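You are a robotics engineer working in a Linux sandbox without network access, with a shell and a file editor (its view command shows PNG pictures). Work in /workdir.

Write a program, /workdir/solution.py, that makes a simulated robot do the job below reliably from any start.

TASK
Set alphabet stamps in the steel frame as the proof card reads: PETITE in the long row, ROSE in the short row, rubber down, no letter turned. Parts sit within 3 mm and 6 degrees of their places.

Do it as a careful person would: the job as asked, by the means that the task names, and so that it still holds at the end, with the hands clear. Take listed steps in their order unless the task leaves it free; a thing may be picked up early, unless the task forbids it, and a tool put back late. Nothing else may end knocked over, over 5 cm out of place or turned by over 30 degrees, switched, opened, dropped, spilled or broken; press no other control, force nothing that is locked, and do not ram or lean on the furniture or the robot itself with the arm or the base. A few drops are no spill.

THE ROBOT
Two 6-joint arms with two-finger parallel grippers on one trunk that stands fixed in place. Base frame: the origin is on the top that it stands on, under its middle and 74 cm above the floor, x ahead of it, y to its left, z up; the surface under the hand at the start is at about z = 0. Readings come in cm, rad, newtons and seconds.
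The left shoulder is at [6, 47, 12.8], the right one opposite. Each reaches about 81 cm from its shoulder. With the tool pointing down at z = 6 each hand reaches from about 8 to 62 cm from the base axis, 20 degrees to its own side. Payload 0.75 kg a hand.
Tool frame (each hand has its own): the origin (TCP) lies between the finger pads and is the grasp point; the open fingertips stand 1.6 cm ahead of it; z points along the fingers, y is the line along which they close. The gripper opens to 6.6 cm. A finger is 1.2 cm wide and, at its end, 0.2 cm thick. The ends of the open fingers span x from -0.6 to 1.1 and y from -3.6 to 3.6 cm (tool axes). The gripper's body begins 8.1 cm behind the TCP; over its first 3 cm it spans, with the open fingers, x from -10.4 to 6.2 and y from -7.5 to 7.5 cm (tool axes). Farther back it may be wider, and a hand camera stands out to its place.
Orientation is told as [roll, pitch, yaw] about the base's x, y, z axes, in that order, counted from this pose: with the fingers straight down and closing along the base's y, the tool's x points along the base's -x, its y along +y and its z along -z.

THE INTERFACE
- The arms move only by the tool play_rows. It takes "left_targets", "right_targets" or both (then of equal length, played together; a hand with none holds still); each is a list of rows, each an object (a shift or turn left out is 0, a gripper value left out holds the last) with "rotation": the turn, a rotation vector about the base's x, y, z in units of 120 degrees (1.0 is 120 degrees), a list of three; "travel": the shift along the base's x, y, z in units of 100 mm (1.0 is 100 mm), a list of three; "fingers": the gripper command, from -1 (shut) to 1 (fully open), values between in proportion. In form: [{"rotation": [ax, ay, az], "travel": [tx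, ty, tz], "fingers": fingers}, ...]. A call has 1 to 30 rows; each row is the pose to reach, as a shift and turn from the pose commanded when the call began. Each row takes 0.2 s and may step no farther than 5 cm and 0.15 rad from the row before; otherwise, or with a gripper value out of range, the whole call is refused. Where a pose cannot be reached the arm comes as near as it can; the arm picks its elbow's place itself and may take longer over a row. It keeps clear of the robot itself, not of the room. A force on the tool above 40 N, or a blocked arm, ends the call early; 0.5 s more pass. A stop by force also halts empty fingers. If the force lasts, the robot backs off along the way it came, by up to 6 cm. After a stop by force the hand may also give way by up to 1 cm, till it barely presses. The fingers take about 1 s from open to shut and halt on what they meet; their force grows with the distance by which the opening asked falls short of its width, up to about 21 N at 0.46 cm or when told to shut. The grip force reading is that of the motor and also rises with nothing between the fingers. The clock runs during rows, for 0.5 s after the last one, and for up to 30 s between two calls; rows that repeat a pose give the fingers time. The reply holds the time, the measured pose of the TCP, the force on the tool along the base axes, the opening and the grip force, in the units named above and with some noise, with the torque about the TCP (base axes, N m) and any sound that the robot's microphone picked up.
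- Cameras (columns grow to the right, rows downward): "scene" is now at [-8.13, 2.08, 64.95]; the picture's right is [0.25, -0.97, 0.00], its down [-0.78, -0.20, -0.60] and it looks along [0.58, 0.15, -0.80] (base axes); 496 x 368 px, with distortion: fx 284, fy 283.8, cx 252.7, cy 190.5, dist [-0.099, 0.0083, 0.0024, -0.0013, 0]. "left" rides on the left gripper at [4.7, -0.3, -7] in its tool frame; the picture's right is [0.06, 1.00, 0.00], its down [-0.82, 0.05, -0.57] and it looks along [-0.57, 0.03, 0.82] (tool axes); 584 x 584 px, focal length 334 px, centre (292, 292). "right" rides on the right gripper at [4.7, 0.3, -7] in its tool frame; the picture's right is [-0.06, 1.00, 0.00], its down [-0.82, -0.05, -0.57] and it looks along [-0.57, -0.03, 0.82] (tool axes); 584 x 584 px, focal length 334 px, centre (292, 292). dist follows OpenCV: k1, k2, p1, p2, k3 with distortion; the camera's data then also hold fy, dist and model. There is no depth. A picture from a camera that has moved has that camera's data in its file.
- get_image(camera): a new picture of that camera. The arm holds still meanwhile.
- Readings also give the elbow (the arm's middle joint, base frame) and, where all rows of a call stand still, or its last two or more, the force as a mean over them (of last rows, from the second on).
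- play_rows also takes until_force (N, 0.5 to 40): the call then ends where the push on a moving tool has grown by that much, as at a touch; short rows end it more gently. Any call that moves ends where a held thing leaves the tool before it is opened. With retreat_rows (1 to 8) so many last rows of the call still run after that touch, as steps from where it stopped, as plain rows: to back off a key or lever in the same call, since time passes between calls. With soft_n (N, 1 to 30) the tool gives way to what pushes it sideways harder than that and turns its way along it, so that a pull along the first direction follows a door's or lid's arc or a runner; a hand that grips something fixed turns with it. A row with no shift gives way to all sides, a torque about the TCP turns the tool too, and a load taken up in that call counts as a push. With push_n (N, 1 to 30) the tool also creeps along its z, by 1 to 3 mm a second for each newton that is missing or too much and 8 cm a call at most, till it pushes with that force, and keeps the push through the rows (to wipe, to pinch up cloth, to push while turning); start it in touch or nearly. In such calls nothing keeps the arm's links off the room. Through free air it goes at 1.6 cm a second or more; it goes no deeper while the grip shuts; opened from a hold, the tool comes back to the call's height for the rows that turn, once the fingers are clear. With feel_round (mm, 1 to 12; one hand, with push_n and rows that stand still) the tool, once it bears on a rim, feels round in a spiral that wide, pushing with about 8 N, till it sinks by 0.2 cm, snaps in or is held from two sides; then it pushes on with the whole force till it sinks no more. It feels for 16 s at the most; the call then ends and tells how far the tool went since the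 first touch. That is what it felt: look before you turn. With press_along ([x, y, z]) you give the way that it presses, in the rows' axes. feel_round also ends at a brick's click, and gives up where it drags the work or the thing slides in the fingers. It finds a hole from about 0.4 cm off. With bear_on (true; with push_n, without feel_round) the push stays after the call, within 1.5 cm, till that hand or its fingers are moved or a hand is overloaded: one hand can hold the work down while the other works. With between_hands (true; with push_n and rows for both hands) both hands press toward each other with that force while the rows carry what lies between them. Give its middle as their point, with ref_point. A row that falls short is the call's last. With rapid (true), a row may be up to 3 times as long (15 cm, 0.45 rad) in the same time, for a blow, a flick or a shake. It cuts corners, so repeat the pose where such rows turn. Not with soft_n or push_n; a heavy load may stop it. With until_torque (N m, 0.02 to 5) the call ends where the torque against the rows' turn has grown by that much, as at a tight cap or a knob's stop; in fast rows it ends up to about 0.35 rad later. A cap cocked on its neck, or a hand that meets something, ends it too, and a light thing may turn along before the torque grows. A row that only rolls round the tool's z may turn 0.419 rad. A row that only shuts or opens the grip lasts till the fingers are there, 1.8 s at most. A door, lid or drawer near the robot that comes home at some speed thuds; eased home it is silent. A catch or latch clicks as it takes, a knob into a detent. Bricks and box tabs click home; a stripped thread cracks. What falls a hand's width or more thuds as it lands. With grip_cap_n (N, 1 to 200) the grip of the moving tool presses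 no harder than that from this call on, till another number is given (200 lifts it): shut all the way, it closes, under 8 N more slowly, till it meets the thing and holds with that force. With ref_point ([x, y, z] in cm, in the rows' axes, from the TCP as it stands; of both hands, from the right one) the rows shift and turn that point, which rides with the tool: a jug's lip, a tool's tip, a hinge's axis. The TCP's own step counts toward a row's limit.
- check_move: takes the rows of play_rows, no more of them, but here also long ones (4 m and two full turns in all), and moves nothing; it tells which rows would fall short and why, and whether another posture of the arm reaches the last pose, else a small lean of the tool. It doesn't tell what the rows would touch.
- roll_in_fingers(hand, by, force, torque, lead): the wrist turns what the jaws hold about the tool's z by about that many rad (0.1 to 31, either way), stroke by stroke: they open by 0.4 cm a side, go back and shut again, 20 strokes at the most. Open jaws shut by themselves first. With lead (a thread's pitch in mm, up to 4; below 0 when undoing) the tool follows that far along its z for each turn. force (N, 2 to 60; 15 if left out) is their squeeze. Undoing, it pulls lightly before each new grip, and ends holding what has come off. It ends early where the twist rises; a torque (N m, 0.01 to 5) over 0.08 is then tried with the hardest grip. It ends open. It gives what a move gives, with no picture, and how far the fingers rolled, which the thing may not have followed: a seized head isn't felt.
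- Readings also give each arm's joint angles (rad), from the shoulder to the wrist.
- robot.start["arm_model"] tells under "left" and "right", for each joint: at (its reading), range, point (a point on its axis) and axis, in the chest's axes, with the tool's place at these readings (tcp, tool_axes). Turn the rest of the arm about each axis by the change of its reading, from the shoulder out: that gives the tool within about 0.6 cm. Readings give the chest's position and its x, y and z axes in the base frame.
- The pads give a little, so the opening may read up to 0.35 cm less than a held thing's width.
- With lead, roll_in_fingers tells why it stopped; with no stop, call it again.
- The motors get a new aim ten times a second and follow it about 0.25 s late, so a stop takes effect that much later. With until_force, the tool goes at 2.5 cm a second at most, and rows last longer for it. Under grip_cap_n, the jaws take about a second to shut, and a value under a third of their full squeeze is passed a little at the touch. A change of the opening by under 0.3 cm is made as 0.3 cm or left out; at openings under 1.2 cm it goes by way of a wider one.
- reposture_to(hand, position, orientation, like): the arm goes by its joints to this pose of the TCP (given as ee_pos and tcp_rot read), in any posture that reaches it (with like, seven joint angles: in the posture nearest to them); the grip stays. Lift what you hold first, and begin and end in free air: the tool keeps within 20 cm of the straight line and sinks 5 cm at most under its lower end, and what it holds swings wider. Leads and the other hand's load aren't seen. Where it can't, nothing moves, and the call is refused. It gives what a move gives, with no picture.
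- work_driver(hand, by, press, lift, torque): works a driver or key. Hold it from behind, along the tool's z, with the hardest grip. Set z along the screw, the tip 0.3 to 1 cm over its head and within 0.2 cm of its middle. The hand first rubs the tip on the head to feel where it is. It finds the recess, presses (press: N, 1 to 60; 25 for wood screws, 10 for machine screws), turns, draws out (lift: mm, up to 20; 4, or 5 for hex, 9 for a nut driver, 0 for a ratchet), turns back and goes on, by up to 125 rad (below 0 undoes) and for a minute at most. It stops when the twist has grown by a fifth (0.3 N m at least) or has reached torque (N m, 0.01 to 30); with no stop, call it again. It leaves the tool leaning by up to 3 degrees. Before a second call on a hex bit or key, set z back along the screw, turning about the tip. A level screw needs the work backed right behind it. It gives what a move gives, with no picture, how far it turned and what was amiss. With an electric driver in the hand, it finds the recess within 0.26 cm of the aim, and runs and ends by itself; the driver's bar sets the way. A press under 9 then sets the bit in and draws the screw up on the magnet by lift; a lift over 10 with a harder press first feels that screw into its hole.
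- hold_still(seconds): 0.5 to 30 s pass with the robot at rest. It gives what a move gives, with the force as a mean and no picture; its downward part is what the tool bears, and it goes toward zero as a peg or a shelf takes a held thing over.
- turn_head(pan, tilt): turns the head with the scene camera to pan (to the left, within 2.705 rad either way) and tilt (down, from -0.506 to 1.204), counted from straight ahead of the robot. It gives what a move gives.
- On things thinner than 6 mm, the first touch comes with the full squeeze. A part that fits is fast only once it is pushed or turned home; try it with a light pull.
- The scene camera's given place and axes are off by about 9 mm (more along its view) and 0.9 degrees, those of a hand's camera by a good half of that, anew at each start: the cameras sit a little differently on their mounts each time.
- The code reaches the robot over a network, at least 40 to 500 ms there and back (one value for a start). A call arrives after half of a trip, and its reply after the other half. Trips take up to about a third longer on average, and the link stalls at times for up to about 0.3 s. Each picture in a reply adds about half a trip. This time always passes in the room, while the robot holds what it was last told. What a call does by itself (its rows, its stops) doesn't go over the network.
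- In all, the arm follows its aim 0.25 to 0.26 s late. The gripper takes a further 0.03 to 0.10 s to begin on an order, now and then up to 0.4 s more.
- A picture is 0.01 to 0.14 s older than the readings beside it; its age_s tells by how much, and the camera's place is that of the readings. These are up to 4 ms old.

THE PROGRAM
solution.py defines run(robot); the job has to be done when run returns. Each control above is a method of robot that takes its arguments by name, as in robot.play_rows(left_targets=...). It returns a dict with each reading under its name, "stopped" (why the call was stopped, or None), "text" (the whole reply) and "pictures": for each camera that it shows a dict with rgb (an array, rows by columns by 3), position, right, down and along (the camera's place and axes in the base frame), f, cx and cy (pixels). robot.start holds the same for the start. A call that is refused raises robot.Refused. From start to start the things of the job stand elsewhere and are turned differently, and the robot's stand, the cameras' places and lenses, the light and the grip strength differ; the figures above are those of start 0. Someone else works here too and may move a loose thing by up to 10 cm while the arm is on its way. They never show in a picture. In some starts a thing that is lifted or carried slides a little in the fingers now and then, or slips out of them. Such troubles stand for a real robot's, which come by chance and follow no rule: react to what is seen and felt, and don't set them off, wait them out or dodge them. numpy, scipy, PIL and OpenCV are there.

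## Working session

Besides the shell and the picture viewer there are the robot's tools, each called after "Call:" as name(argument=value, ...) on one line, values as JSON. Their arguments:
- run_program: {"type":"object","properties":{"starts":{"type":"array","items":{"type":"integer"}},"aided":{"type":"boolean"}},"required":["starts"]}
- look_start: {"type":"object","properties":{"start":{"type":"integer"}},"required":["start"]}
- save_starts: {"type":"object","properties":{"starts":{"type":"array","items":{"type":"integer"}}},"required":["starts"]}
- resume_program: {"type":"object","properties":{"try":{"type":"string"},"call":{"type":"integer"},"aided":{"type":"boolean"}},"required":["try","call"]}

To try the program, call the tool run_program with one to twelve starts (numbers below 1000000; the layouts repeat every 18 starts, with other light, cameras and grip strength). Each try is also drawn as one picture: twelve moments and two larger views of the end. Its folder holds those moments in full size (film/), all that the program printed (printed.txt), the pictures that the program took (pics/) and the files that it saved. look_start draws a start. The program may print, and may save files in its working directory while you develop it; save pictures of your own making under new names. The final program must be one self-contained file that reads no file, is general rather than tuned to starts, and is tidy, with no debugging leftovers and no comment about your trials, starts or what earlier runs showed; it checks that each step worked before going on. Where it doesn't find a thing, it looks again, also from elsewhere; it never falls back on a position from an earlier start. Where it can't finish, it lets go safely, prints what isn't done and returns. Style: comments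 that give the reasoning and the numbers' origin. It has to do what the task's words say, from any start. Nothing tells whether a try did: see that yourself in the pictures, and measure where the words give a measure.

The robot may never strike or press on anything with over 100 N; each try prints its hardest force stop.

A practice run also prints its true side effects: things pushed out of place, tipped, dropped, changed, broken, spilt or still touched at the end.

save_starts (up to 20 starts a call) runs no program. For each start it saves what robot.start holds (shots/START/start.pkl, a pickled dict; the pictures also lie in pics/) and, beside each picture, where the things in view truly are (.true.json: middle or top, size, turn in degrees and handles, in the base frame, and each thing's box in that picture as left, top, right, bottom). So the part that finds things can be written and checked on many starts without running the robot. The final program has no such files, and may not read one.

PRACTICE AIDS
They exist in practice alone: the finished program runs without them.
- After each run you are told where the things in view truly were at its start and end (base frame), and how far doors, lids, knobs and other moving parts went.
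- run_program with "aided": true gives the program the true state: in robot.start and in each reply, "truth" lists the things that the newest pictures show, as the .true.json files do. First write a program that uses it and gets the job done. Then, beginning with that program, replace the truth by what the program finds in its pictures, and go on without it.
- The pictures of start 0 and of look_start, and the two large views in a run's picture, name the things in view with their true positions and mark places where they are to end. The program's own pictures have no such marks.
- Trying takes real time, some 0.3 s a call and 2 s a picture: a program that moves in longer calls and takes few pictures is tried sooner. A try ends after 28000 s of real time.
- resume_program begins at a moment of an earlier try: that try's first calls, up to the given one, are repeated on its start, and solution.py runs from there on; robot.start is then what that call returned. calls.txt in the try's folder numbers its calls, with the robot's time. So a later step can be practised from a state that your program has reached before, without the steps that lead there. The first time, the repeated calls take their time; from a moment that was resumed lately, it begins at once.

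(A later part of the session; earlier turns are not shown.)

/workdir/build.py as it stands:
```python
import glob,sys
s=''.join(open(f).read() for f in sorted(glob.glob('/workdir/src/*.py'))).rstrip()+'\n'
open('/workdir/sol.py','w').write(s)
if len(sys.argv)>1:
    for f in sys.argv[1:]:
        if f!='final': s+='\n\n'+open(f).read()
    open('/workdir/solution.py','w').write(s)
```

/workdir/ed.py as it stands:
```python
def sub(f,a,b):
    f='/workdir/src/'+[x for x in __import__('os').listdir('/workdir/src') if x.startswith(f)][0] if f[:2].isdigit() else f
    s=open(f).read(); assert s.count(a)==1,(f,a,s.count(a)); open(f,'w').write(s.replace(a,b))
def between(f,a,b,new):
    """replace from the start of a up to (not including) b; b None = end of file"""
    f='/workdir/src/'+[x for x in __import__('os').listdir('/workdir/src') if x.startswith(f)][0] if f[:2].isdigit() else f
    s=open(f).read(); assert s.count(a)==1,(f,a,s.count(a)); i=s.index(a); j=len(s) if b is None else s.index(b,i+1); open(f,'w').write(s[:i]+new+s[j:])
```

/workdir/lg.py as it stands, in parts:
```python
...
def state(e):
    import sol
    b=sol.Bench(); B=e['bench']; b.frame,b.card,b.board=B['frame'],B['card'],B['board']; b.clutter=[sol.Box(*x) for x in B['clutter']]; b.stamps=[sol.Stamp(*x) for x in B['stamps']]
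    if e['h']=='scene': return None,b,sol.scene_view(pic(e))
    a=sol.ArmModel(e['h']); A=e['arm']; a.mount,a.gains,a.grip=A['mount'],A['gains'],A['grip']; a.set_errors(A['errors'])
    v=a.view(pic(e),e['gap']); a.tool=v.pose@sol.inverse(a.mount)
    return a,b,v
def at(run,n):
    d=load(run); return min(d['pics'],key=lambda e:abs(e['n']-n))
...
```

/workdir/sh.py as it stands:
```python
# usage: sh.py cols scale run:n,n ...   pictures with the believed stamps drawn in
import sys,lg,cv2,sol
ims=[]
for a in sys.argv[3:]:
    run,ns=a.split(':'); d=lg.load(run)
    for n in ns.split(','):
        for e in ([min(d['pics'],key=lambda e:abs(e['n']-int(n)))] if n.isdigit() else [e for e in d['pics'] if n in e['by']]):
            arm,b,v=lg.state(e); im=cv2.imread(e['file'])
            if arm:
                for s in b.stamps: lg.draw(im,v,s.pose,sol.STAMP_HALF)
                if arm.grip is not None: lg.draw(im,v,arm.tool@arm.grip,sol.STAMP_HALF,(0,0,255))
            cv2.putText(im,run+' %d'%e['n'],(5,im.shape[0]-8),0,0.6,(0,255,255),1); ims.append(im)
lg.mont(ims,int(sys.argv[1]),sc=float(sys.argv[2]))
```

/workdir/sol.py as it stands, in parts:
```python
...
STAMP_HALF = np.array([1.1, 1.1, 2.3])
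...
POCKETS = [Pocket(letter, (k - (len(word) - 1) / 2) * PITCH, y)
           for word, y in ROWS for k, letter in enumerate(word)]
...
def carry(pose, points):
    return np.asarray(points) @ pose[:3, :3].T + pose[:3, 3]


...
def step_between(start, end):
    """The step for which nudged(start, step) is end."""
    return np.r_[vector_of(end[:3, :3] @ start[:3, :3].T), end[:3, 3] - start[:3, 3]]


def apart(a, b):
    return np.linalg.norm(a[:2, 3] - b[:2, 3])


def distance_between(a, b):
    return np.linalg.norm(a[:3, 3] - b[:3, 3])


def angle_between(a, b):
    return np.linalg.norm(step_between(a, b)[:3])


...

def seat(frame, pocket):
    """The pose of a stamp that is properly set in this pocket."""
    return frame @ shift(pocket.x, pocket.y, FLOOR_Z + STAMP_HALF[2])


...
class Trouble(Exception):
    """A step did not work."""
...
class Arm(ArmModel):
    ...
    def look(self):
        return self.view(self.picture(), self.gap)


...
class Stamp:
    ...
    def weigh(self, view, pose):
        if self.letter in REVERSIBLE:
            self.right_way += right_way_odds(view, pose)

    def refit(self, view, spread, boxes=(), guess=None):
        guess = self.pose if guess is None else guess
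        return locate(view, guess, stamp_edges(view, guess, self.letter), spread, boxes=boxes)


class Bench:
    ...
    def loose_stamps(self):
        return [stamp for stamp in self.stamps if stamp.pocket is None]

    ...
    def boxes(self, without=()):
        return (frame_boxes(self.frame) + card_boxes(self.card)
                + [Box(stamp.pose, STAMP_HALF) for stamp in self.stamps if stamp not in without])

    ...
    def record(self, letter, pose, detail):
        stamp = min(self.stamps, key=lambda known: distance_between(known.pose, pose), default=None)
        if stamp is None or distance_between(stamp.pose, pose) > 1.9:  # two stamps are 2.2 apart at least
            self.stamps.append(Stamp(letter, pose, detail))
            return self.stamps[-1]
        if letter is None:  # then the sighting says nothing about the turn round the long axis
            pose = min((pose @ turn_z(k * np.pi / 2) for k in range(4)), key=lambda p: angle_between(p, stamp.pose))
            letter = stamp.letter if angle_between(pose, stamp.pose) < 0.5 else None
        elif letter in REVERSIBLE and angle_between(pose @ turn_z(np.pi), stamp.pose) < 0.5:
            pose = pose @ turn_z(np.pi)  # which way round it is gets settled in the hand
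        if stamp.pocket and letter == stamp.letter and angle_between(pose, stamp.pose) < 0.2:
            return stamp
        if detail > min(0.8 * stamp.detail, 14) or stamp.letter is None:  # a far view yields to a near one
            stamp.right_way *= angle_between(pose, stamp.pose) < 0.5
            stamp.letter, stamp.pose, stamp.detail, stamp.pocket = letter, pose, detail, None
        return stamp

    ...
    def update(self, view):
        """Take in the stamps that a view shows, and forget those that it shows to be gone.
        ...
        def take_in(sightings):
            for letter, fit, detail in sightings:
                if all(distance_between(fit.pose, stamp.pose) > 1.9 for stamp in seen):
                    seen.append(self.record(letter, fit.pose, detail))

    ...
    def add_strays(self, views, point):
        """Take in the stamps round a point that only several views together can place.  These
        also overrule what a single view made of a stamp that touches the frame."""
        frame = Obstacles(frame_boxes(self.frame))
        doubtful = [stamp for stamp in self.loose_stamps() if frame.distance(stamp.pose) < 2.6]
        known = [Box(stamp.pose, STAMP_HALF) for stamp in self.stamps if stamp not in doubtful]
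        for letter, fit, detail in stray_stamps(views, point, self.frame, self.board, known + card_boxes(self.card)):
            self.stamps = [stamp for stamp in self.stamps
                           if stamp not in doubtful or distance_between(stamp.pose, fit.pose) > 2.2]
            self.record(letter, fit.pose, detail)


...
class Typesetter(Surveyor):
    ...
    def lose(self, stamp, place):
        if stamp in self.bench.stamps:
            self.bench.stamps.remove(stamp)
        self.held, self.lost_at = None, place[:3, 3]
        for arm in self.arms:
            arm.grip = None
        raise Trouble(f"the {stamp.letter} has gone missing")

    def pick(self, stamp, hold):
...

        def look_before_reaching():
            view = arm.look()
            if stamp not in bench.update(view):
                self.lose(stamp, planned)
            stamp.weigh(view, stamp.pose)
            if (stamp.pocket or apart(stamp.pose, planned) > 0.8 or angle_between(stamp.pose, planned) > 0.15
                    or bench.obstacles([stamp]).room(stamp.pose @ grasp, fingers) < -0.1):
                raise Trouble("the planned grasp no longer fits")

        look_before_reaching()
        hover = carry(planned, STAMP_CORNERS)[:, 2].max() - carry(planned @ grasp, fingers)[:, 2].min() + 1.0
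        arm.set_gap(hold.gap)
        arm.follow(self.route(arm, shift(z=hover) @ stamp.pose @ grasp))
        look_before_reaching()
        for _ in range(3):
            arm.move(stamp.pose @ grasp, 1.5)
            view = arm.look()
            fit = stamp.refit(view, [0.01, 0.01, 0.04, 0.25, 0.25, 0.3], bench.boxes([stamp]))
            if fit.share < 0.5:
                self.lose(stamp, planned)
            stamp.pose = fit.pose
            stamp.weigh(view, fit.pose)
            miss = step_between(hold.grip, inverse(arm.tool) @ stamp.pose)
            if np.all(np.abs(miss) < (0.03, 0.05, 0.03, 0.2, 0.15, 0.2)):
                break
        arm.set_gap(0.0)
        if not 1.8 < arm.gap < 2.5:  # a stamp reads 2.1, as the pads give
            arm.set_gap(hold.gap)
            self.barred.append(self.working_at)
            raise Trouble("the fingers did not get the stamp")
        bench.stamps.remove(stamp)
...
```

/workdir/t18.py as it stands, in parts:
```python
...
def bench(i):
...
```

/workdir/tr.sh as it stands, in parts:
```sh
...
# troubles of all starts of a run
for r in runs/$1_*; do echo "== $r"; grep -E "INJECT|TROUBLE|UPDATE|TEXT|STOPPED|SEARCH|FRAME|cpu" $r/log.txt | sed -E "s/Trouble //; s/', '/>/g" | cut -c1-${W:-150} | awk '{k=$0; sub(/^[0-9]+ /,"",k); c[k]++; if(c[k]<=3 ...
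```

```bash
cd /workdir && export OMP_NUM_THREADS=1 OPENBLAS_NUM_THREADS=1 && python3 - <<'EOF'
from ed import *
between('30','def distance_between(a, b):','def angle_between','')
sub('30','''def seat(frame, pocket):''','''def overlap(a, b):
    """Whether stamps at these poses would run into each other, by more than a picture errs."""
    core = np.outer(np.linspace(-1, 1, 5), [0, 0, STAMP_HALF[2] - STAMP_HALF[0]])
    return np.linalg.norm(carry(a, core)[:, None] - carry(b, core), axis=2).min() < 2 * STAMP_HALF[0] - 0.5


def seat(frame, pocket):''')
sub('80','''        stamp = min(self.stamps, key=lambda known: distance_between(known.pose, pose), default=None)
        if stamp is None or distance_between(stamp.pose, pose) > 1.9:  # two stamps are 2.2 apart at least
''','''        stamp = min((known for known in self.stamps if overlap(known.pose, pose)),
                    key=lambda known: apart(known.pose, pose), default=None)
        if stamp is None:
''')
sub('80','''if all(distance_between(fit.pose, stamp.pose) > 1.9 for stamp in seen):''','''if not any(overlap(fit.pose, stamp.pose) for stamp in seen):''')
sub('80','''            self.stamps = [stamp for stamp in self.stamps
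                           if stamp not in doubtful or distance_between(stamp.pose, fit.pose) > 2.2]
''','''            self.stamps = [stamp for stamp in self.stamps
                           if not (stamp in doubtful and overlap(stamp.pose, fit.pose))]
''')
between('95','''        def look_before_reaching():''','''            stamp.weigh(view, stamp.pose)
''','''        def sight(view):
            fit = stamp.refit(view, [0.01, 0.01, 0.04, 0.25, 0.25, 0.3], bench.boxes([stamp]))
            if fit.share < 0.5:
                self.barred.append(self.working_at)  # in case it is only hidden from this side
                self.lose(stamp, planned)
            return fit.pose

        def look_before_reaching():
            view = arm.look()
            seen = bench.update(view)
            if stamp not in bench.stamps:
                self.lose(stamp, planned)
            if stamp not in seen:  # it is partly hidden
                stamp.pose = sight(view)
''')
between('95','''            fit = stamp.refit(view, [0.01, 0.01, 0.04, 0.25, 0.25, 0.3], bench.boxes([stamp]))
            if fit.share < 0.5:
                self.lose(stamp, planned)
            stamp.pose = fit.pose''','''            miss = step_between(hold.grip''','''            stamp.pose = sight(view)
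            stamp.weigh(view, stamp.pose)
''')
sub('95','''raise Trouble(f"the {stamp.letter} has gone missing")''','''raise Trouble("a stamp has gone missing")''')
EOF
python3 build.py && python3 - <<'EOF'
import lg
from sol import *
def st(s): return '%s(%.1f,%.1f,%.1f|%d)'%(s.letter,*s.pose[:3,3],np.degrees(np.arccos(np.clip(s.pose[2,2],-1,1))))
for run,n in (('021_start8',467),('021_start16',322)):
    e=lg.at(run,n); a,b,v=lg.state(e); print(e['by'])
    for s in b.stamps:
        for p in POCKETS:
            if np.linalg.norm((s.pose-seat(b.frame,p))[:3,3])<.05: s.pocket=p
    print(' '.join(st(s) for s in b.loose_stamps())); seen=b.update(v); print(' '.join(st(s) for s in b.loose_stamps()),'| seen',' '.join(st(s) for s in seen))
EOF
sed -n '/^30[0-9] /,/^36[0-9] /p' runs/021_start16/log.txt | cut -c1-200 | head -20
```

```text
['picture', 'look_down', 'look_from_all_sides', 'search_closely', 'search_near', 'step', 'step', 'attempt', 'run', 'run', '<module>']
C(32.1,-8.1,2.9|0) L(26.3,21.9,2.9|0) Q(26.0,-14.1,2.9|0) F(32.4,27.8,2.8|1) B(26.4,27.9,2.9|0) E(27.2,3.7,4.8|1)
C(32.1,-8.1,2.9|0) L(26.3,21.9,2.9|0) Q(26.0,-14.1,2.9|0) F(32.4,27.8,2.8|1) B(26.4,27.9,2.9|0) E(27.1,3.7,4.4|0) | seen P(33.1,13.2,3.7|0) E(33.1,10.6,3.7|0) T(33.1,8.0,3.7|0) I(33.0,5.4,3.7|0) T(33.0,2.8,3.7|0) E(33.0,0.2,3.7|0) R(27.3,10.7,3.7|0) O(27.3,8.1,3.7|0) S(27.2,5.5,3.7|0) C(32.1,-8.1,2.9|0) E(27.1,3.7,4.4|0)
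['picture', 'look', 'look_before_reaching', 'pick', 'fetch', 'fetch', 'step', 'step', 'attempt', 'run', 'run']
C(32.6,-8.2,2.8|0) L(26.5,21.8,2.9|0) T(17.1,23.0,1.1|90) E(34.5,-25.8,3.1|1) E(44.9,-22.3,3.1|0) O(23.2,-21.6,3.2|0) Q(26.6,-14.0,3.2|0) F(32.4,27.9,2.9|0) S(38.5,27.9,2.8|0) B(26.4,27.9,3.0|0) R(17.3,36.9,2.2|0) I(29.7,4.6,3.9|69)
C(32.6,-8.2,2.8|0) L(26.5,21.8,2.9|0) T(17.1,23.0,1.1|90) E(34.5,-25.8,3.1|1) E(44.9,-22.3,3.1|0) O(23.2,-21.6,3.2|0) Q(26.6,-14.0,3.2|0) F(32.4,27.9,2.9|0) S(38.5,27.9,2.8|0) B(26.4,27.9,3.0|0) R(17.3,36.9,2.2|0) I(29.8,4.7,3.9|68) | seen T(33.4,8.2,3.7|0) I(29.8,4.7,3.9|68) I(29.8,4.7,3.9|68) C(32.6,-8.2,2.8|0)
```

```bash
cd /workdir && cp -r src keep/src_022 && sed -i 's/^SEED,DROPS,P_DROP,P_MOVE,OVER=.*/SEED,DROPS,P_DROP,P_MOVE,OVER=0,3,0.12,0.15,True/' inj.py && python3 build.py dev.py inj.py && python3 -c "import ast;ast.parse(open('solution.py').read())"
```

```text
(no output)
```

Call:
run_program(starts=[49,53,59,66,68,71], aided=true)

```text
start 49: the program ran to its end; ended at 990 s after 776 calls; force stops 0; side effects: none; picture: runs/022_start49/film.png
truly, at the start (base frame, cm): steel stamp frame middle [28.5, 4.3, 1.8], turned -4.0 degrees; letter p stamp middle [46.3, 27.2, 2.9], turned -1.0 degrees; letter e stamp middle [46.6, -24.9, 2.9], turned 80.0 degrees; letter t stamp middle [44.7, 32.2, 2.9], turned 57.0 degrees; letter i stamp middle [43.6, -9.1, 2.9], turned -116.0 degrees; letter t stamp middle [31.2, 41.5, 2.9], turned 7.0 degrees; letter e stamp middle [30.9, -12.2, 2.9], turned -90.0 degrees; letter r stamp middle [14.1, 31.0, 2.3], turned 27.0 degrees; letter o stamp middle [24.7, -26.1, 2.9], turned 8.0 degrees; letter s stamp middle [42.7, 25.1, 2.9], turned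 78.0 degrees; letter e stamp middle [38.1, -15.0, 2.9], turned 99.0 degrees; proof card middle [45.1, 7.0, 6.8], turned -90.0 degrees; green craft board middle [35.0, 7.0, 0.3], turned -90.0 degrees; letter c stamp middle [32.0, -8.0, 2.9], turned 170.0 degrees; letter l stamp middle [26.0, 22.0, 2.9], turned 7.0 degrees; letter q stamp middle [26.0, -14.0, 2.9], turned 89.0 degrees
truly, at the end (base frame, cm): steel stamp frame middle [28.5, 4.3, 1.8], turned -4.0 degrees; letter p stamp middle [22.3, 8.3, 3.7], turned -4.0 degrees; letter e stamp middle [32.2, 1.8, 3.7], turned -5.0 degrees; letter t stamp middle [27.5, 7.9, 3.7], turned -5.0 degrees; letter i stamp middle [30.0, 7.7, 3.7], turned -4.0 degrees; letter t stamp middle [32.6, 7.5, 3.7], turned -4.0 degrees; letter e stamp middle [35.2, 7.3, 3.7], turned -4.0 degrees; letter r stamp middle [24.5, 2.3, 3.7], turned -4.0 degrees; letter o stamp middle [27.0, 2.1, 3.7], turned -4.0 degrees; letter s stamp middle [29.6, 1.9, 3.7], turned -5.0 degrees; letter e stamp middle [24.9, 8.1, 3.7], turned -5.0 degrees; keepsake box middle [34.5, -55.0, 2.4], turned -90.0 degrees; letter f stamp middle [32.0, 28.0, 2.9], turned 84.0 degrees; letter b stamp middle [26.0, 28.0, 2.9], turned 81.0 degrees; letter l stamp middle [26.0, 22.0, 2.9], turned 7.0 degrees; keepsake lid middle [59.0, -55.0, 1.9], turned -90.0 degrees
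PETITE and ROSE are set.

start 53: the program ran to its end; ended at 554 s after 516 calls; force stops 0; side effects: none; picture: runs/022_start53/film.png
truly, at the start (base frame, cm): steel stamp frame middle [29.4, 17.0, 1.8], turned -90.0 degrees; letter p stamp middle [40.0, 31.8, 2.9], turned -62.0 degrees; letter e stamp middle [21.5, -3.9, 2.9], turned -149.0 degrees; letter t stamp middle [38.9, 51.6, 2.9], turned -39.0 degrees; letter i stamp middle [44.9, 1.9, 2.9], turned -176.0 degrees; letter t stamp middle [41.3, 47.4, 2.9], turned 76.0 degrees; letter e stamp middle [32.3, -2.4, 2.9], turned -28.0 degrees; letter r stamp middle [24.1, 51.8, 2.9], turned 29.0 degrees; letter o stamp middle [21.6, -11.5, 2.9], turned -138.0 degrees; letter s stamp middle [36.4, 38.4, 2.9], turned -11.0 degrees; letter e stamp middle [35.3, -16.0, 2.9], turned 9.0 degrees; letter c stamp middle [32.0, 2.0, 2.9], turned 170.0 degrees; green craft board middle [35.0, 17.0, 0.3], turned -90.0 degrees; proof card middle [45.1, 17.0, 6.8], turned -90.0 degrees; letter q stamp middle [26.0, -4.0, 2.9], turned 89.0 degrees; letter l stamp middle [26.0, 32.0, 2.9], turned 7.0 degrees
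truly, at the end (base frame, cm): steel stamp frame middle [29.4, 17.0, 1.8], turned -90.0 degrees; letter p stamp middle [32.9, 23.5, 3.7], turned -90.0 degrees; letter e stamp middle [32.9, 20.9, 3.7], turned -90.0 degrees; letter t stamp middle [32.9, 18.3, 3.7], turned -90.0 degrees; letter i stamp middle [32.9, 15.7, 3.7], turned -90.0 degrees; letter t stamp middle [32.9, 13.1, 3.7], turned -90.0 degrees; letter e stamp middle [32.9, 10.5, 3.7], turned -90.0 degrees; letter r stamp middle [27.1, 20.9, 3.7], turned -90.0 degrees; letter o stamp middle [27.1, 18.3, 3.7], turned -90.0 degrees; letter s stamp middle [27.1, 15.7, 3.7], turned -90.0 degrees; letter e stamp middle [27.1, 13.1, 3.7], turned -90.0 degrees; keepsake box middle [34.5, -45.0, 2.4], turned -90.0 degrees; letter f stamp middle [32.0, 38.0, 2.9], turned 84.0 degrees; letter b stamp middle [26.0, 38.0, 2.9], turned 81.0 degrees; letter l stamp middle [26.0, 32.0, 2.9], turned 7.0 degrees; keepsake lid middle [59.0, -45.0, 1.9], turned -90.0 degrees
PETITE and ROSE are set.

start 59: the program ran to its end; ended at 961 s after 928 calls; force stops 0; side effects: none; picture: runs/022_start59/film.png
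truly, at the start (base frame, cm): steel stamp frame middle [28.5, 13.4, 1.8], turned -89.0 degrees; letter p stamp middle [39.2, 27.9, 2.9], turned -119.0 degrees; letter e stamp middle [35.1, -15.0, 2.9], turned 57.0 degrees; letter t stamp middle [31.2, 44.0, 2.9], turned -82.0 degrees; letter i stamp middle [43.8, -3.6, 2.9], turned 158.0 degrees; letter t stamp middle [45.9, 44.1, 2.9], turned -25.0 degrees; letter e stamp middle [39.0, -19.1, 2.9], turned 12.0 degrees; letter r stamp middle [25.5, 48.7, 2.9], turned -42.0 degrees; letter o stamp middle [16.4, -15.2, 1.1], turned 159.0 degrees; letter s stamp middle [37.3, 19.7, 2.9], turned 9.0 degrees; letter e stamp middle [33.6, -22.2, 2.9], turned 37.0 degrees; letter q stamp middle [25.6, -7.6, 2.9], turned 90.0 degrees; napkin middle [54.9, 73.5, 2.5], its own corners [[57.9, 82.7, 0.2], [52.7, 76.9, 1.0], [56.8, 61.8, 0.0], [61.9, 64.4, 4.8]], 18% lying open; letter c stamp middle [31.4, -1.5, 2.9], turned 171.0 degrees; keepsake box middle [34.5, -50.0, 2.4], turned -90.0 degrees; letter f stamp middle [30.7, 34.5, 2.9], turned 85.0 degrees
truly, at the end (base frame, cm): steel stamp frame middle [28.6, 13.4, 1.8], turned -89.0 degrees; letter p stamp middle [31.9, 20.0, 3.7], turned -88.0 degrees; letter e stamp middle [26.3, 9.5, 3.7], turned -89.0 degrees; letter t stamp middle [32.1, 14.7, 3.7], turned -89.0 degrees; letter i stamp middle [32.1, 12.2, 3.7], turned -89.0 degrees; letter t stamp middle [32.2, 9.6, 3.7], turned -88.0 degrees; letter e stamp middle [32.2, 7.0, 3.7], turned -89.0 degrees; letter r stamp middle [26.1, 17.2, 3.7], turned -89.0 degrees; letter o stamp middle [26.3, 14.7, 3.7], turned -89.0 degrees; letter s stamp middle [26.3, 12.1, 3.7], turned -89.0 degrees; letter e stamp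 middle [32.0, 17.4, 3.7], turned -88.0 degrees; keepsake box middle [34.5, -50.0, 2.4], turned -90.0 degrees; letter f stamp middle [30.7, 34.5, 2.9], turned 85.0 degrees; letter b stamp middle [24.7, 34.4, 2.9], turned 82.0 degrees; letter l stamp middle [24.9, 28.4, 2.9], turned 8.0 degrees; keepsake lid middle [59.0, -50.0, 1.9], turned -90.0 degrees
PETITE and ROSE are set.

start 66: the program ran to its end; ended at 1826 s after 1582 calls; force stops 0; side effects: none; picture: runs/022_start66/film.png
truly, at the start (base frame, cm): steel stamp frame middle [29.4, 17.0, 1.8], turned -90.0 degrees; letter p stamp middle [38.0, 32.0, 2.9], turned 90.0 degrees; letter e stamp middle [42.9, -16.5, 2.9], turned -79.0 degrees; letter t stamp middle [36.2, 47.5, 2.9], turned 24.0 degrees; letter i stamp middle [35.9, -3.7, 2.9], turned 96.0 degrees; letter t stamp middle [41.2, 46.3, 2.9], turned 107.0 degrees; letter e stamp middle [37.2, -16.7, 2.9], turned -8.0 degrees; letter r stamp middle [17.6, 39.2, 1.1], turned -76.0 degrees; letter o stamp middle [21.2, -6.0, 2.9], turned 109.0 degrees; letter s stamp middle [44.3, 38.7, 2.9], turned -30.0 degrees; letter e stamp middle [43.8, -12.1, 2.9], turned 13.0 degrees; letter c stamp middle [32.0, 2.0, 2.9], turned 170.0 degrees; proof card middle [45.1, 17.0, 6.8], turned -90.0 degrees; letter q stamp middle [26.0, -4.0, 2.9], turned 89.0 degrees; green craft board middle [35.0, 17.0, 0.3], turned -90.0 degrees; letter l stamp middle [26.0, 32.0, 2.9], turned 7.0 degrees
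truly, at the end (base frame, cm): steel stamp frame middle [29.6, 16.7, 1.8], turned -90.0 degrees; letter p stamp middle [33.0, 23.1, 3.7], turned -90.0 degrees; letter e stamp middle [33.0, 20.6, 3.7], turned -90.0 degrees; letter t stamp middle [33.1, 17.9, 3.7], turned -90.0 degrees; letter i stamp middle [33.1, 15.4, 3.7], turned -90.0 degrees; letter t stamp middle [33.2, 12.8, 3.7], turned -90.0 degrees; letter e stamp middle [26.0, 17.9, 4.1], turned -90.0 degrees; letter r stamp middle [27.3, 20.5, 3.7], turned -90.0 degrees; letter o stamp middle [14.0, 6.1, 2.3], turned -177.0 degrees; letter s stamp middle [27.3, 15.3, 3.7], turned -90.0 degrees; letter e stamp middle [33.1, 10.1, 3.7], turned -89.0 degrees; keepsake box middle [34.5, -45.0, 2.4], turned -90.0 degrees; letter f stamp middle [32.1, 37.9, 2.9], turned 84.0 degrees; letter b stamp middle [26.1, 37.9, 2.9], turned 81.0 degrees; letter l stamp middle [26.1, 31.9, 2.9], turned 7.0 degrees; keepsake lid middle [59.0, -45.0, 1.9], turned -90.0 degrees
Not done: the rows read PETITE and R_S_.  Last trouble: the stamp has moved in the fingers.

start 68: the program ran to its end; ended at 938 s after 789 calls; force stops 0; side effects: none; picture: runs/022_start68/film.png
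truly, at the start (base frame, cm): steel stamp frame middle [29.4, 17.0, 1.8], turned -90.0 degrees; letter p stamp middle [40.4, 35.5, 2.9], turned -72.0 degrees; letter e stamp middle [20.7, -1.1, 2.9], turned 172.0 degrees; letter t stamp middle [30.6, 47.7, 2.9], turned 153.0 degrees; letter i stamp middle [40.0, -2.1, 2.9], turned 85.0 degrees; letter t stamp middle [45.9, 43.2, 2.9], turned -26.0 degrees; letter e stamp middle [45.5, -5.6, 2.9], turned -112.0 degrees; letter r stamp middle [20.9, 43.9, 2.9], turned -128.0 degrees; letter o stamp middle [16.6, -8.8, 1.1], turned 73.0 degrees; letter s stamp middle [46.2, 34.1, 2.9], turned 41.0 degrees; letter e stamp middle [37.7, -12.0, 2.9], turned -16.0 degrees; letter c stamp middle [32.0, 2.0, 2.9], turned 170.0 degrees; proof card middle [45.1, 17.0, 6.8], turned -90.0 degrees; green craft board middle [35.0, 17.0, 0.3], turned -90.0 degrees; letter q stamp middle [26.0, -4.0, 2.9], turned 89.0 degrees; letter l stamp middle [26.0, 32.0, 2.9], turned 7.0 degrees
truly, at the end (base frame, cm): steel stamp frame middle [29.4, 17.0, 1.8], turned -90.0 degrees; letter p stamp middle [32.9, 23.5, 3.7], turned -90.0 degrees; letter e stamp middle [32.9, 20.9, 3.7], turned -90.0 degrees; letter t stamp middle [32.9, 18.3, 3.7], turned -90.0 degrees; letter i stamp middle [32.9, 15.7, 3.7], turned -90.0 degrees; letter t stamp middle [32.9, 13.1, 3.7], turned -90.0 degrees; letter e stamp middle [32.9, 10.5, 3.7], turned -90.0 degrees; letter r stamp middle [27.1, 20.9, 3.7], turned -90.0 degrees; letter o stamp middle [27.1, 18.3, 3.7], turned -90.0 degrees; letter s stamp middle [27.1, 15.7, 3.7], turned -90.0 degrees; letter e stamp middle [27.1, 13.1, 3.7], turned -90.0 degrees; keepsake box middle [34.5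, -45.0, 2.4], turned -90.0 degrees; letter f stamp middle [32.0, 38.0, 2.9], turned 84.0 degrees; letter b stamp middle [26.0, 38.0, 2.9], turned 81.0 degrees; letter l stamp middle [26.0, 32.0, 2.9], turned 7.0 degrees; keepsake lid middle [59.0, -45.0, 1.9], turned -90.0 degrees
PETITE and ROSE are set.

start 71: the program ran to its end; ended at 764 s after 678 calls; force stops 0; side effects: none; picture: runs/022_start71/film.png
truly, at the start (base frame, cm): steel stamp frame middle [29.4, 17.0, 1.8], turned -90.0 degrees; letter p stamp middle [40.0, 31.8, 2.9], turned -62.0 degrees; letter e stamp middle [21.5, -3.9, 2.9], turned -149.0 degrees; letter t stamp middle [38.9, 51.6, 2.9], turned -39.0 degrees; letter i stamp middle [44.9, 1.9, 2.9], turned -176.0 degrees; letter t stamp middle [41.3, 47.4, 2.9], turned 76.0 degrees; letter e stamp middle [32.3, -2.4, 2.9], turned -28.0 degrees; letter r stamp middle [24.1, 51.8, 2.9], turned 29.0 degrees; letter o stamp middle [21.6, -11.5, 2.9], turned -138.0 degrees; letter s stamp middle [36.4, 38.4, 2.9], turned -11.0 degrees; letter e stamp middle [35.3, -16.0, 2.9], turned 9.0 degrees; letter q stamp middle [26.0, -4.0, 2.9], turned 89.0 degrees; green craft board middle [35.0, 17.0, 0.3], turned -90.0 degrees; letter c stamp middle [32.0, 2.0, 2.9], turned 170.0 degrees; proof card middle [45.1, 17.0, 6.8], turned -90.0 degrees; letter l stamp middle [26.0, 32.0, 2.9], turned 7.0 degrees
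truly, at the end (base frame, cm): steel stamp frame middle [29.4, 17.0, 1.8], turned -90.0 degrees; letter p stamp middle [32.9, 23.5, 3.7], turned -90.0 degrees; letter e stamp middle [32.9, 20.9, 3.7], turned -90.0 degrees; letter t stamp middle [32.9, 18.3, 3.7], turned -90.0 degrees; letter i stamp middle [32.9, 15.7, 3.7], turned -90.0 degrees; letter t stamp middle [39.1, 10.1, 1.7], turned -170.0 degrees; letter e stamp middle [27.1, 13.1, 3.7], turned -89.0 degrees; letter r stamp middle [27.1, 20.9, 3.7], turned -90.0 degrees; letter o stamp middle [27.1, 18.3, 3.7], turned -90.0 degrees; letter s stamp middle [27.1, 15.7, 3.7], turned -90.0 degrees; letter e stamp middle [32.9, 10.5, 3.7], turned -90.0 degrees; keepsake box middle [34.5, -45.0, 2.4], turned -90.0 degrees; letter f stamp middle [32.0, 38.0, 2.9], turned 84.0 degrees; letter b stamp middle [26.0, 38.0, 2.9], turned 81.0 degrees; letter l stamp middle [26.0, 32.0, 2.9], turned 7.0 degrees; keepsake lid middle [59.0, -45.0, 1.9], turned -90.0 degrees
Not done: the rows read PETI_E and ROSE.  Last trouble: the frame, the card and the board are not all in sight.
```

```bash
cd /workdir && for s in 71 66; do echo == $s; grep -E "INJECT|TROUBLE|UPDATE|TEXT|STOPPED|SEARCH|FRAME|cpu|PICK|INSERT|INSPECT" runs/022_start$s/log.txt | sed -E "s/Trouble //; s/', '/>/g" | cut -c1-160 | awk '{k=$0; sub(/^[0-9]+ /,"",k); c[k]++; if(c[k]<=2) print}' | head -75; done
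```

```text
== 71
71 INJECT move P(40.0,31.8,2.9|-61|0) [40.7  24.49]
74 PICK P(40.7,24.5,2.9|-65|0) left gap 3.4 pitch 15 lean 15
75   UPDATE gone ['P(40.7,24.5,2.9|-65|0)'] new []
75 TROUBLE a stamp has gone missing ['fetch>fetch>pick>look_before_reaching>lose']
75 SEARCH_NEAR [40.7  24.49  2.85]
78   UPDATE gone [] new ['P(39.9,31.8,3.0|-63|0)']
102 PICK P(40.0,31.9,3.0|-61|0) left gap 3.4 pitch 0 lean 0
115 INSERT P left [-6.5  3.5] turn 0 cam +1
132 PICK E(21.3,-3.8,2.7|-149|0) left gap 3.4 pitch 0 lean 1
147 INSERT E left [-3.9  3.5] turn 0 cam +1
164 PICK T(38.9,51.6,3.1|-39|0) left gap 3.4 pitch 0 lean 0
177 INSERT T left [-1.3  3.5] turn 0 cam +1
194 PICK I(44.8,1.9,3.1|-175|0) left gap 3.4 pitch 28 lean 29
210 INJECT drop I [34.73 10.01 10.52]
212 TROUBLE injected drop ['deliver>approach>travel>follow']
215 TROUBLE a stamp has gone missing ['deliver>study_grip>lose']
215 SEARCH_NEAR [34.32  9.86 16.82]
218   UPDATE gone [] new ['None(31.7,5.6,2.5|41|90)']
236 INSPECT None(31.7,5.9,2.2|0|104)
236 INSPECT None(31.7,5.9,2.2|0|104)
239 PICK None(31.7,5.9,2.2|0|104) left gap 3.4 pitch 90 lean 15
268 PICK None(16.0,2.0,1.1|-134|90) left gap 3.4 pitch 50 lean 40
294 PICK I(15.8,2.0,2.4|44|1) left gap 3.4 pitch 0 lean 1
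310 INSERT I left [1.3 3.5] turn 0 cam +1
328 PICK T(41.3,47.5,2.9|75|0) left gap 3.4 pitch 0 lean 0
341 INJECT drop T [33.52 14.13 12.33]
343 TROUBLE injected drop ['deliver>approach>travel>follow']
346 TROUBLE a stamp has gone missing ['deliver>study_grip>lose']
346 SEARCH_NEAR [33.58 14.24 17.05]
349   UPDATE gone [] new ['None(39.1,10.1,1.7|-146|90)']
367 INSPECT None(39.0,10.1,1.7|36|89)
375 PICK E(35.2,-16.0,3.2|8|0) right gap 3.4 pitch 28 lean 28
392 INSERT E right [6.5 3.5] turn 0 cam +1
417 TROUBLE the stamp does not go in ['deliver>insert']
438 PICK E(15.6,2.2,2.4|0|1) left gap 3.4 pitch 0 lean 1
453 INSERT E left [6.5 3.5] turn 0 cam -1
474 PICK R(24.0,51.9,3.1|29|0) left gap 3.4 pitch 0 lean 0
487 INSERT R left [-3.9 -2.3] turn 0 cam -1
504 PICK O(21.6,-11.4,2.9|-138|0) left gap 3.4 pitch 28 lean 28
521 INSERT O left [-1.3 -2.3] turn 0 cam -1
538 PICK S(36.3,38.4,2.8|-11|0) left gap 3.4 pitch 0 lean 1
551 INSERT S left [ 1.3 -2.3] turn 0 cam -1
572 PICK E(32.2,-2.5,2.8|-27|0) left gap 3.4 pitch 0 lean 1
588 INSERT E left [ 3.9 -2.3] turn 0 cam +1
614 INJECT move T(39.1,10.1,1.7|-170|90) [38.26 10.93]
617 PICK T(38.3,10.9,1.7|-169|90) left gap 3.4 pitch 90 lean 1
618 TROUBLE the planned grasp no longer fits ['fetch>fetch>pick>look_before_reaching']
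618 INJECT move T(39.1,10.1,1.7|-170|90) [36.32  2.86]
623 PICK T(36.3,2.9,1.7|-159|90) right gap 3.4 pitch 40 lean 50
624   UPDATE gone ['T(36.3,2.9,1.7|-159|90)'] new []
624 TROUBLE a stamp has gone missing ['fetch>fetch>pick>look_before_reaching>lose']
624 SEARCH_NEAR [36.32  2.86  1.73]
629   UPDATE gone [] new ['None(39.0,10.1,1.7|-131|90)']
647 INSPECT None(39.0,10.1,1.7|13|89)
652 SEARCH_TABLE
660 TROUBLE the frame, the card and the board are not all in sight ['search_table>overview']
660 SEARCH_TABLE
666 TROUBLE the frame, the card and the board are not all in sight ['search_table>overview']
678 cpu 40 clock 763.2
== 66
77 INSPECT None(17.8,39.0,1.1|104|90)
79 TEXT left hand out of reach, approached as far as the arm can: row 13 (row 13: the arm would meet the robot's body; short by 0.4 cm and 0.0 rad)
79 TROUBLE the arm fell short ['inspect>travel>follow>follow']
81 INSPECT None(17.8,39.0,1.1|104|90)
87 PICK P(38.1,31.8,3.2|90|0) left gap 3.4 pitch 0 lean 0
104 INJECT drop P [33.37 23.76 12.16]
106 TROUBLE injected drop ['deliver>approach>travel>follow']
109 TROUBLE a stamp has gone missing ['deliver>study_grip>lose']
109 SEARCH_NEAR [33.63 23.86 17.94]
133 INSPECT None(32.1,20.9,3.9|-85|93)
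136   UPDATE gone [] new ['P(28.8,20.7,2.7|-178|2)']
139 PICK P(32.2,20.9,4.0|-2|91) left gap 3.4 pitch 90 lean 2
140   UPDATE gone ['P(28.8,20.7,2.7|-178|2)'] new []
164 PICK P(14.1,5.9,1.0|-33|91) left gap 3.4 pitch 50 lean 41
178 TROUBLE the planned place no longer fits ['deliver']
195 PICK P(14.0,6.0,2.3|180|0) left gap 3.4 pitch 0 lean 0
208 INSERT P left [-6.5  3.5] turn -0 cam +1
226 INJECT move E(37.2,-16.9,3.2|-7|0) [ 39.14 -12.25]
232 PICK E(39.1,-12.3,3.2|-5|0) right gap 3.4 pitch 0 lean 0
233   UPDATE gone ['E(39.1,-12.3,3.2|-5|0)'] new []
233 TROUBLE a stamp has gone missing ['fetch>fetch>pick>look_before_reaching>lose']
233 SEARCH_NEAR [ 39.14 -12.25   3.23]
236   UPDATE gone [] new ['E(37.2,-16.9,3.2|-8|0)']
258 PICK E(37.2,-16.9,3.1|-7|0) right gap 3.4 pitch 0 lean 0
279 INJECT move E(42.9,-16.6,3.0|-79|0) [ 46.18 -19.29]
285 PICK E(15.8,2.0,2.3|0|0) left gap 3.4 pitch 0 lean 1
299 INSERT E left [-3.9  3.5] turn 0 cam +1
308 INJECT drop E [32.94 20.69  4.87]
310 TROUBLE injected drop ['deliver>insert>goes_in>move>follow']
330 PICK E(14.1,5.7,2.2|45|0) left gap 3.4 pitch 0 lean 0
344 INJECT drop E [30.33 17.22 11.81]
346 TROUBLE injected drop ['deliver>approach>travel>follow']
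349 TROUBLE a stamp has gone missing ['deliver>study_grip>lose']
349 SEARCH_NEAR [30.37 17.19 17.12]
352   UPDATE gone [] new ['E(42.8,-16.3,3.2|-79|0)']
370 INSPECT None(26.0,17.5,4.0|9|91)
376 PICK T(36.3,47.1,3.3|23|1) left gap 3.4 pitch 0 lean 1
389 INSERT T left [-1.3  3.5] turn 0 cam -1
410 PICK I(35.9,-3.9,3.2|95|0) left gap 3.4 pitch 15 lean 15
411   UPDATE gone ['E(46.2,-19.3,3.0|-110|0)'] new []
428 INSERT I left [1.3 3.5] turn 0 cam +1
450 PICK T(41.3,46.0,2.9|106|0) left gap 3.4 pitch 0 lean 0
464 INSERT T left [3.9 3.5] turn 0 cam +1
490 INJECT move E(43.8,-12.3,3.0|12|0) [ 39.56 -17.86]
495 PICK E(42.6,-16.2,3.3|-80|0) right gap 3.4 pitch 0 lean 0
496   UPDATE gone ['E(39.6,-17.9,3.0|46|0)'] new ['E(43.9,-12.3,2.9|13|0)']
496 TROUBLE the planned grasp no longer fits ['fetch>fetch>pick>look_before_reaching']
499 PICK E(42.9,-16.6,2.9|-79|0) right gap 3.4 pitch 28 lean 28
528 PICK E(16.1,2.1,2.4|0|0) left gap 3.4 pitch 0 lean 1
552 PICK E(16.1,1.8,2.2|0|0) left gap 3.4 pitch 0 lean 0
575 INJECT move E(26.0,17.7,4.1|-89|91) [25.95 18.78]
578 PICK S(44.5,38.3,2.8|-30|0) left gap 3.4 pitch 0 lean 1
591   UPDATE gone ['E(26.0,18.7,4.2|-83|90)'] new []
591 INSERT S left [ 1.3 -2.3] turn 0 cam -1
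609 PICK R(18.0,38.9,1.1|-76|90) left gap 3.4 pitch 110 lean 19
614 TEXT left hand out of reach, approached as far as the arm can: row 2 (row 2: the arm would meet the robot's body; short by 0.5 cm and 0.0 rad)
614 TROUBLE the arm fell short ['fetch>fetch>pick>move>follow>follow']
623 PICK R(17.9,39.0,1.0|-76|90) left gap 4.4 pitch 109 lean 20
648 PICK R(14.1,23.8,1.1|157|90) left gap 3.4 pitch 50 lean 41
664 TROUBLE the planned place no longer fits ['deliver']
678 INJECT move E(43.9,-12.3,2.9|13|0) [ 47.98 -15.29]
681 PICK R(13.9,23.7,2.3|134|0) left gap 3.4 pitch 0 lean 1
694 INSERT R left [-3.9 -2.3] turn 0 cam +1
712 PICK O(21.2,-6.2,2.8|109|0) left gap 3.4 pitch 0 lean 0
730 INSERT O left [-1.3 -2.3] turn 0 cam +1
734 TROUBLE the stamp has moved in the fingers ['deliver>insert>goes_in>foot>check_grip']
739 INSERT O left [-1.3 -2.3] turn 0 cam +1
743 TROUBLE the stamp has moved in the fingers ['deliver>insert>goes_in>foot>check_grip']
778   UPDATE gone ['O(13.8,20.1,2.6|179|15)'] new ['O(15.1,20.1,2.0|-179|1)']
778 TROUBLE a stamp has gone missing ['put_aside>lower>release>lose']
778 SEARCH_NEAR [13.8  20.06  2.56]
787   UPDATE gone [] new ['E(43.9,-12.4,2.8|12|1)']
805 PICK O(14.9,20.1,2.3|-179|0) left gap 3.4 pitch 0 lean 0
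860 PICK O(14.2,21.8,2.2|0|0) left gap 3.4 pitch 0 lean 0
903 INJECT move E(48.0,-15.3,2.9|26|0) [ 49.65 -16.24]
```

```bash
cd /workdir && export OMP_NUM_THREADS=1 OPENBLAS_NUM_THREADS=1 && python3 sh.py 3 0.75 022_start71:372,618,650,656 022_start66:591,728 && sed -n '/^647 /,$p' runs/022_start71/log.txt | cut -c1-200 | head -30; cat src/45_scene.py
```

```text
647 INSPECT None(39.0,10.1,1.7|13|89)
652   read T(39.0,10.2,1.7|-170|90) 17.6
652 SEARCH_TABLE
652 OVERVIEW
660 TROUBLE Trouble the frame, the card and the board are not all in sight ['search_table', 'overview']
660 SEARCH_TABLE
660 OVERVIEW
666 TROUBLE Trouble the frame, the card and the board are not all in sight ['search_table', 'overview']
666 SEARCH_TABLE
666 OVERVIEW
672 TROUBLE Trouble the frame, the card and the board are not all in sight ['search_table', 'overview']
672 SEARCH_TABLE
672 OVERVIEW
678 TROUBLE Trouble the frame, the card and the board are not all in sight ['search_table', 'overview']
678 cpu 40 clock 763.2
# ---------------------------------------------------------------------------------------------
# The scene camera: where the large things are
# ---------------------------------------------------------------------------------------------

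WORK_X, WORK_Y = (4.0, 58.0), (-46.0, 74.0)  # the table, as far as the hands get over it
# Colours of the frame, the board, the table and the card, relative to the card's white.
MATERIALS = np.array([[0.37, 0.40, 0.45], [0.35, 0.51, 0.48], [0.90, 0.80, 0.67], [1.0, 1.0, 1.0]])
STEEL, GREEN, WOOD, PAPER = np.eye(4)


def scene_view(picture):
    """The picture with the lens's distortion taken out, on a canvas wide enough for its corners."""
    lens = np.array([[picture["f"], 0, picture["cx"] - 0.5],
                     [0, picture.get("fy", picture["f"]), picture["cy"] - 0.5], [0, 0, 1]])
    rows, columns = (int(1.1 * size) for size in picture["rgb"].shape[:2])
    pinhole = np.array([[picture["f"], 0, (columns - 1) / 2], [0, picture["f"], (rows - 1) / 2], [0, 0, 1]])
    table = cv2.initUndistortRectifyMap(lens, np.array(picture.get("dist", np.zeros(5)), float), None,
                                        pinhole, (columns, rows), cv2.CV_32FC2)[0]
    view = View(lookup(picture["rgb"], table, cv2.INTER_CUBIC), picture["f"], (columns / 2, rows / 2),
                camera_pose(picture))
    view.blind |= ((table < 0) | (table > np.array(picture["rgb"].shape[1::-1]))).any(2)
    return view


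def material_likeness(view):
    """How much each pixel looks like each material.  The green board, which no colour cast
    disguises, tells the colour of the light."""
    table = view.colours(grid(np.arange(*WORK_X), np.arange(*WORK_Y))).reshape(-1, 3) + 1
    greenness = table[:, 1] ** 2 / (table[:, 0] * table[:, 2])
    board = np.median(table[greenness >= np.percentile(greenness, 85)], 0)
    colours = np.log((view.image[..., :3] + 1) * (GREEN @ MATERIALS / board)).astype(np.float32)
    tints = [colours - np.log(material, dtype=np.float32) for material in MATERIALS]
    # Shade changes the brightness much and the hue little.
    return cv2.merge([np.exp(-(np.ptp(tint, axis=2) / 0.2) ** 2 - (tint.mean(2) / 0.6) ** 2) for tint in tints])


def find_on_table(view, patches, z, yaws):
    places = grid(spaced(WORK_X, 2.0), spaced(WORK_Y, 2.0), z)
    return best_placement(view, material_likeness(view), patches, places, yaws)


def find_frame(view):
    """A dark grey plate with a light label near one edge, and nothing grey around it."""
    x, y = PLATE_HALF
    label = grid(spaced((LABEL[0] + 0.5, LABEL[1] - 0.5), 1.5), [np.mean(LABEL[2:])], FLOOR_Z)
    patches = [(outline(x - 0.5, y - 0.5, FLOOR_Z, 3), STEEL), (outline(x / 2, y / 2, FLOOR_Z, 4), STEEL / 2),
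               (outline(x + 0.7, y + 0.7, FLOOR_Z / 2, 3), -STEEL), (label, (PAPER - STEEL) / 3)]
    return find_on_table(view, patches, BOARD_Z, spaced((-np.pi, np.pi), 0.2))


def find_card(view):
    """A white sheet that leans back and faces the robot."""
    sheet, (x, y, z) = card_boxes(np.eye(4))[0]
    patches = [(carry(sheet, outline(x - 0.6, y - 0.6, z, 2)), PAPER),
               (carry(sheet, outline(x + 0.6, y + 0.6, z, 2)), -PAPER)]
    return find_on_table(view, patches, BOARD_Z, spaced((-2.6, -0.6), 0.2))


def find_board(view):
    patches = [(outline(*(BOARD_HALF + offset), BOARD_Z, 8), -np.sign(offset) * GREEN / 2)
               for offset in (-3, -0.5, 0.5, 3)]
    return find_on_table(view, patches, 0.0, spaced((-2.0, -1.1), 0.1))


def find_clutter(view, board, boxes):
    """Boxes around whatever else lies on the table: what is neither wood nor the dark robot."""
    height = 7.0  # not measured; taken as half again a stamp's
    points = grid(np.arange(*WORK_X), np.arange(WORK_Y[0] - 15, WORK_Y[1] + 15))
    odd = lookup(material_likeness(view), view.project(points)) @ WOOD < 0.15
    odd &= (np.abs(carry(inverse(board), points)[..., :2]) > BOARD_HALF + 1.5).any(2)
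    odd &= view.sees(points, [Box(pose, half + 1) for pose, half in boxes])
    brightness = view.colours(points).mean(2)
    odd &= brightness > 0.6 * np.percentile(brightness, 80)
    odd = cv2.morphologyEx(odd.astype(np.uint8), cv2.MORPH_OPEN, np.ones((3, 3)))
    clutter = []
    for contour in cv2.findContours(odd, cv2.RETR_EXTERNAL, cv2.CHAIN_APPROX_SIMPLE)[0]:
        middle, size, angle = cv2.minAreaRect(contour)
        clutter.append(Box(shift(*(points[0, 0, :2] + middle), height / 2) @ turn_z(np.radians(angle)),
                           np.array([size[0] + 1, size[1] + 1, height]) / 2))
    return clutter
```

View /workdir/v/a.png

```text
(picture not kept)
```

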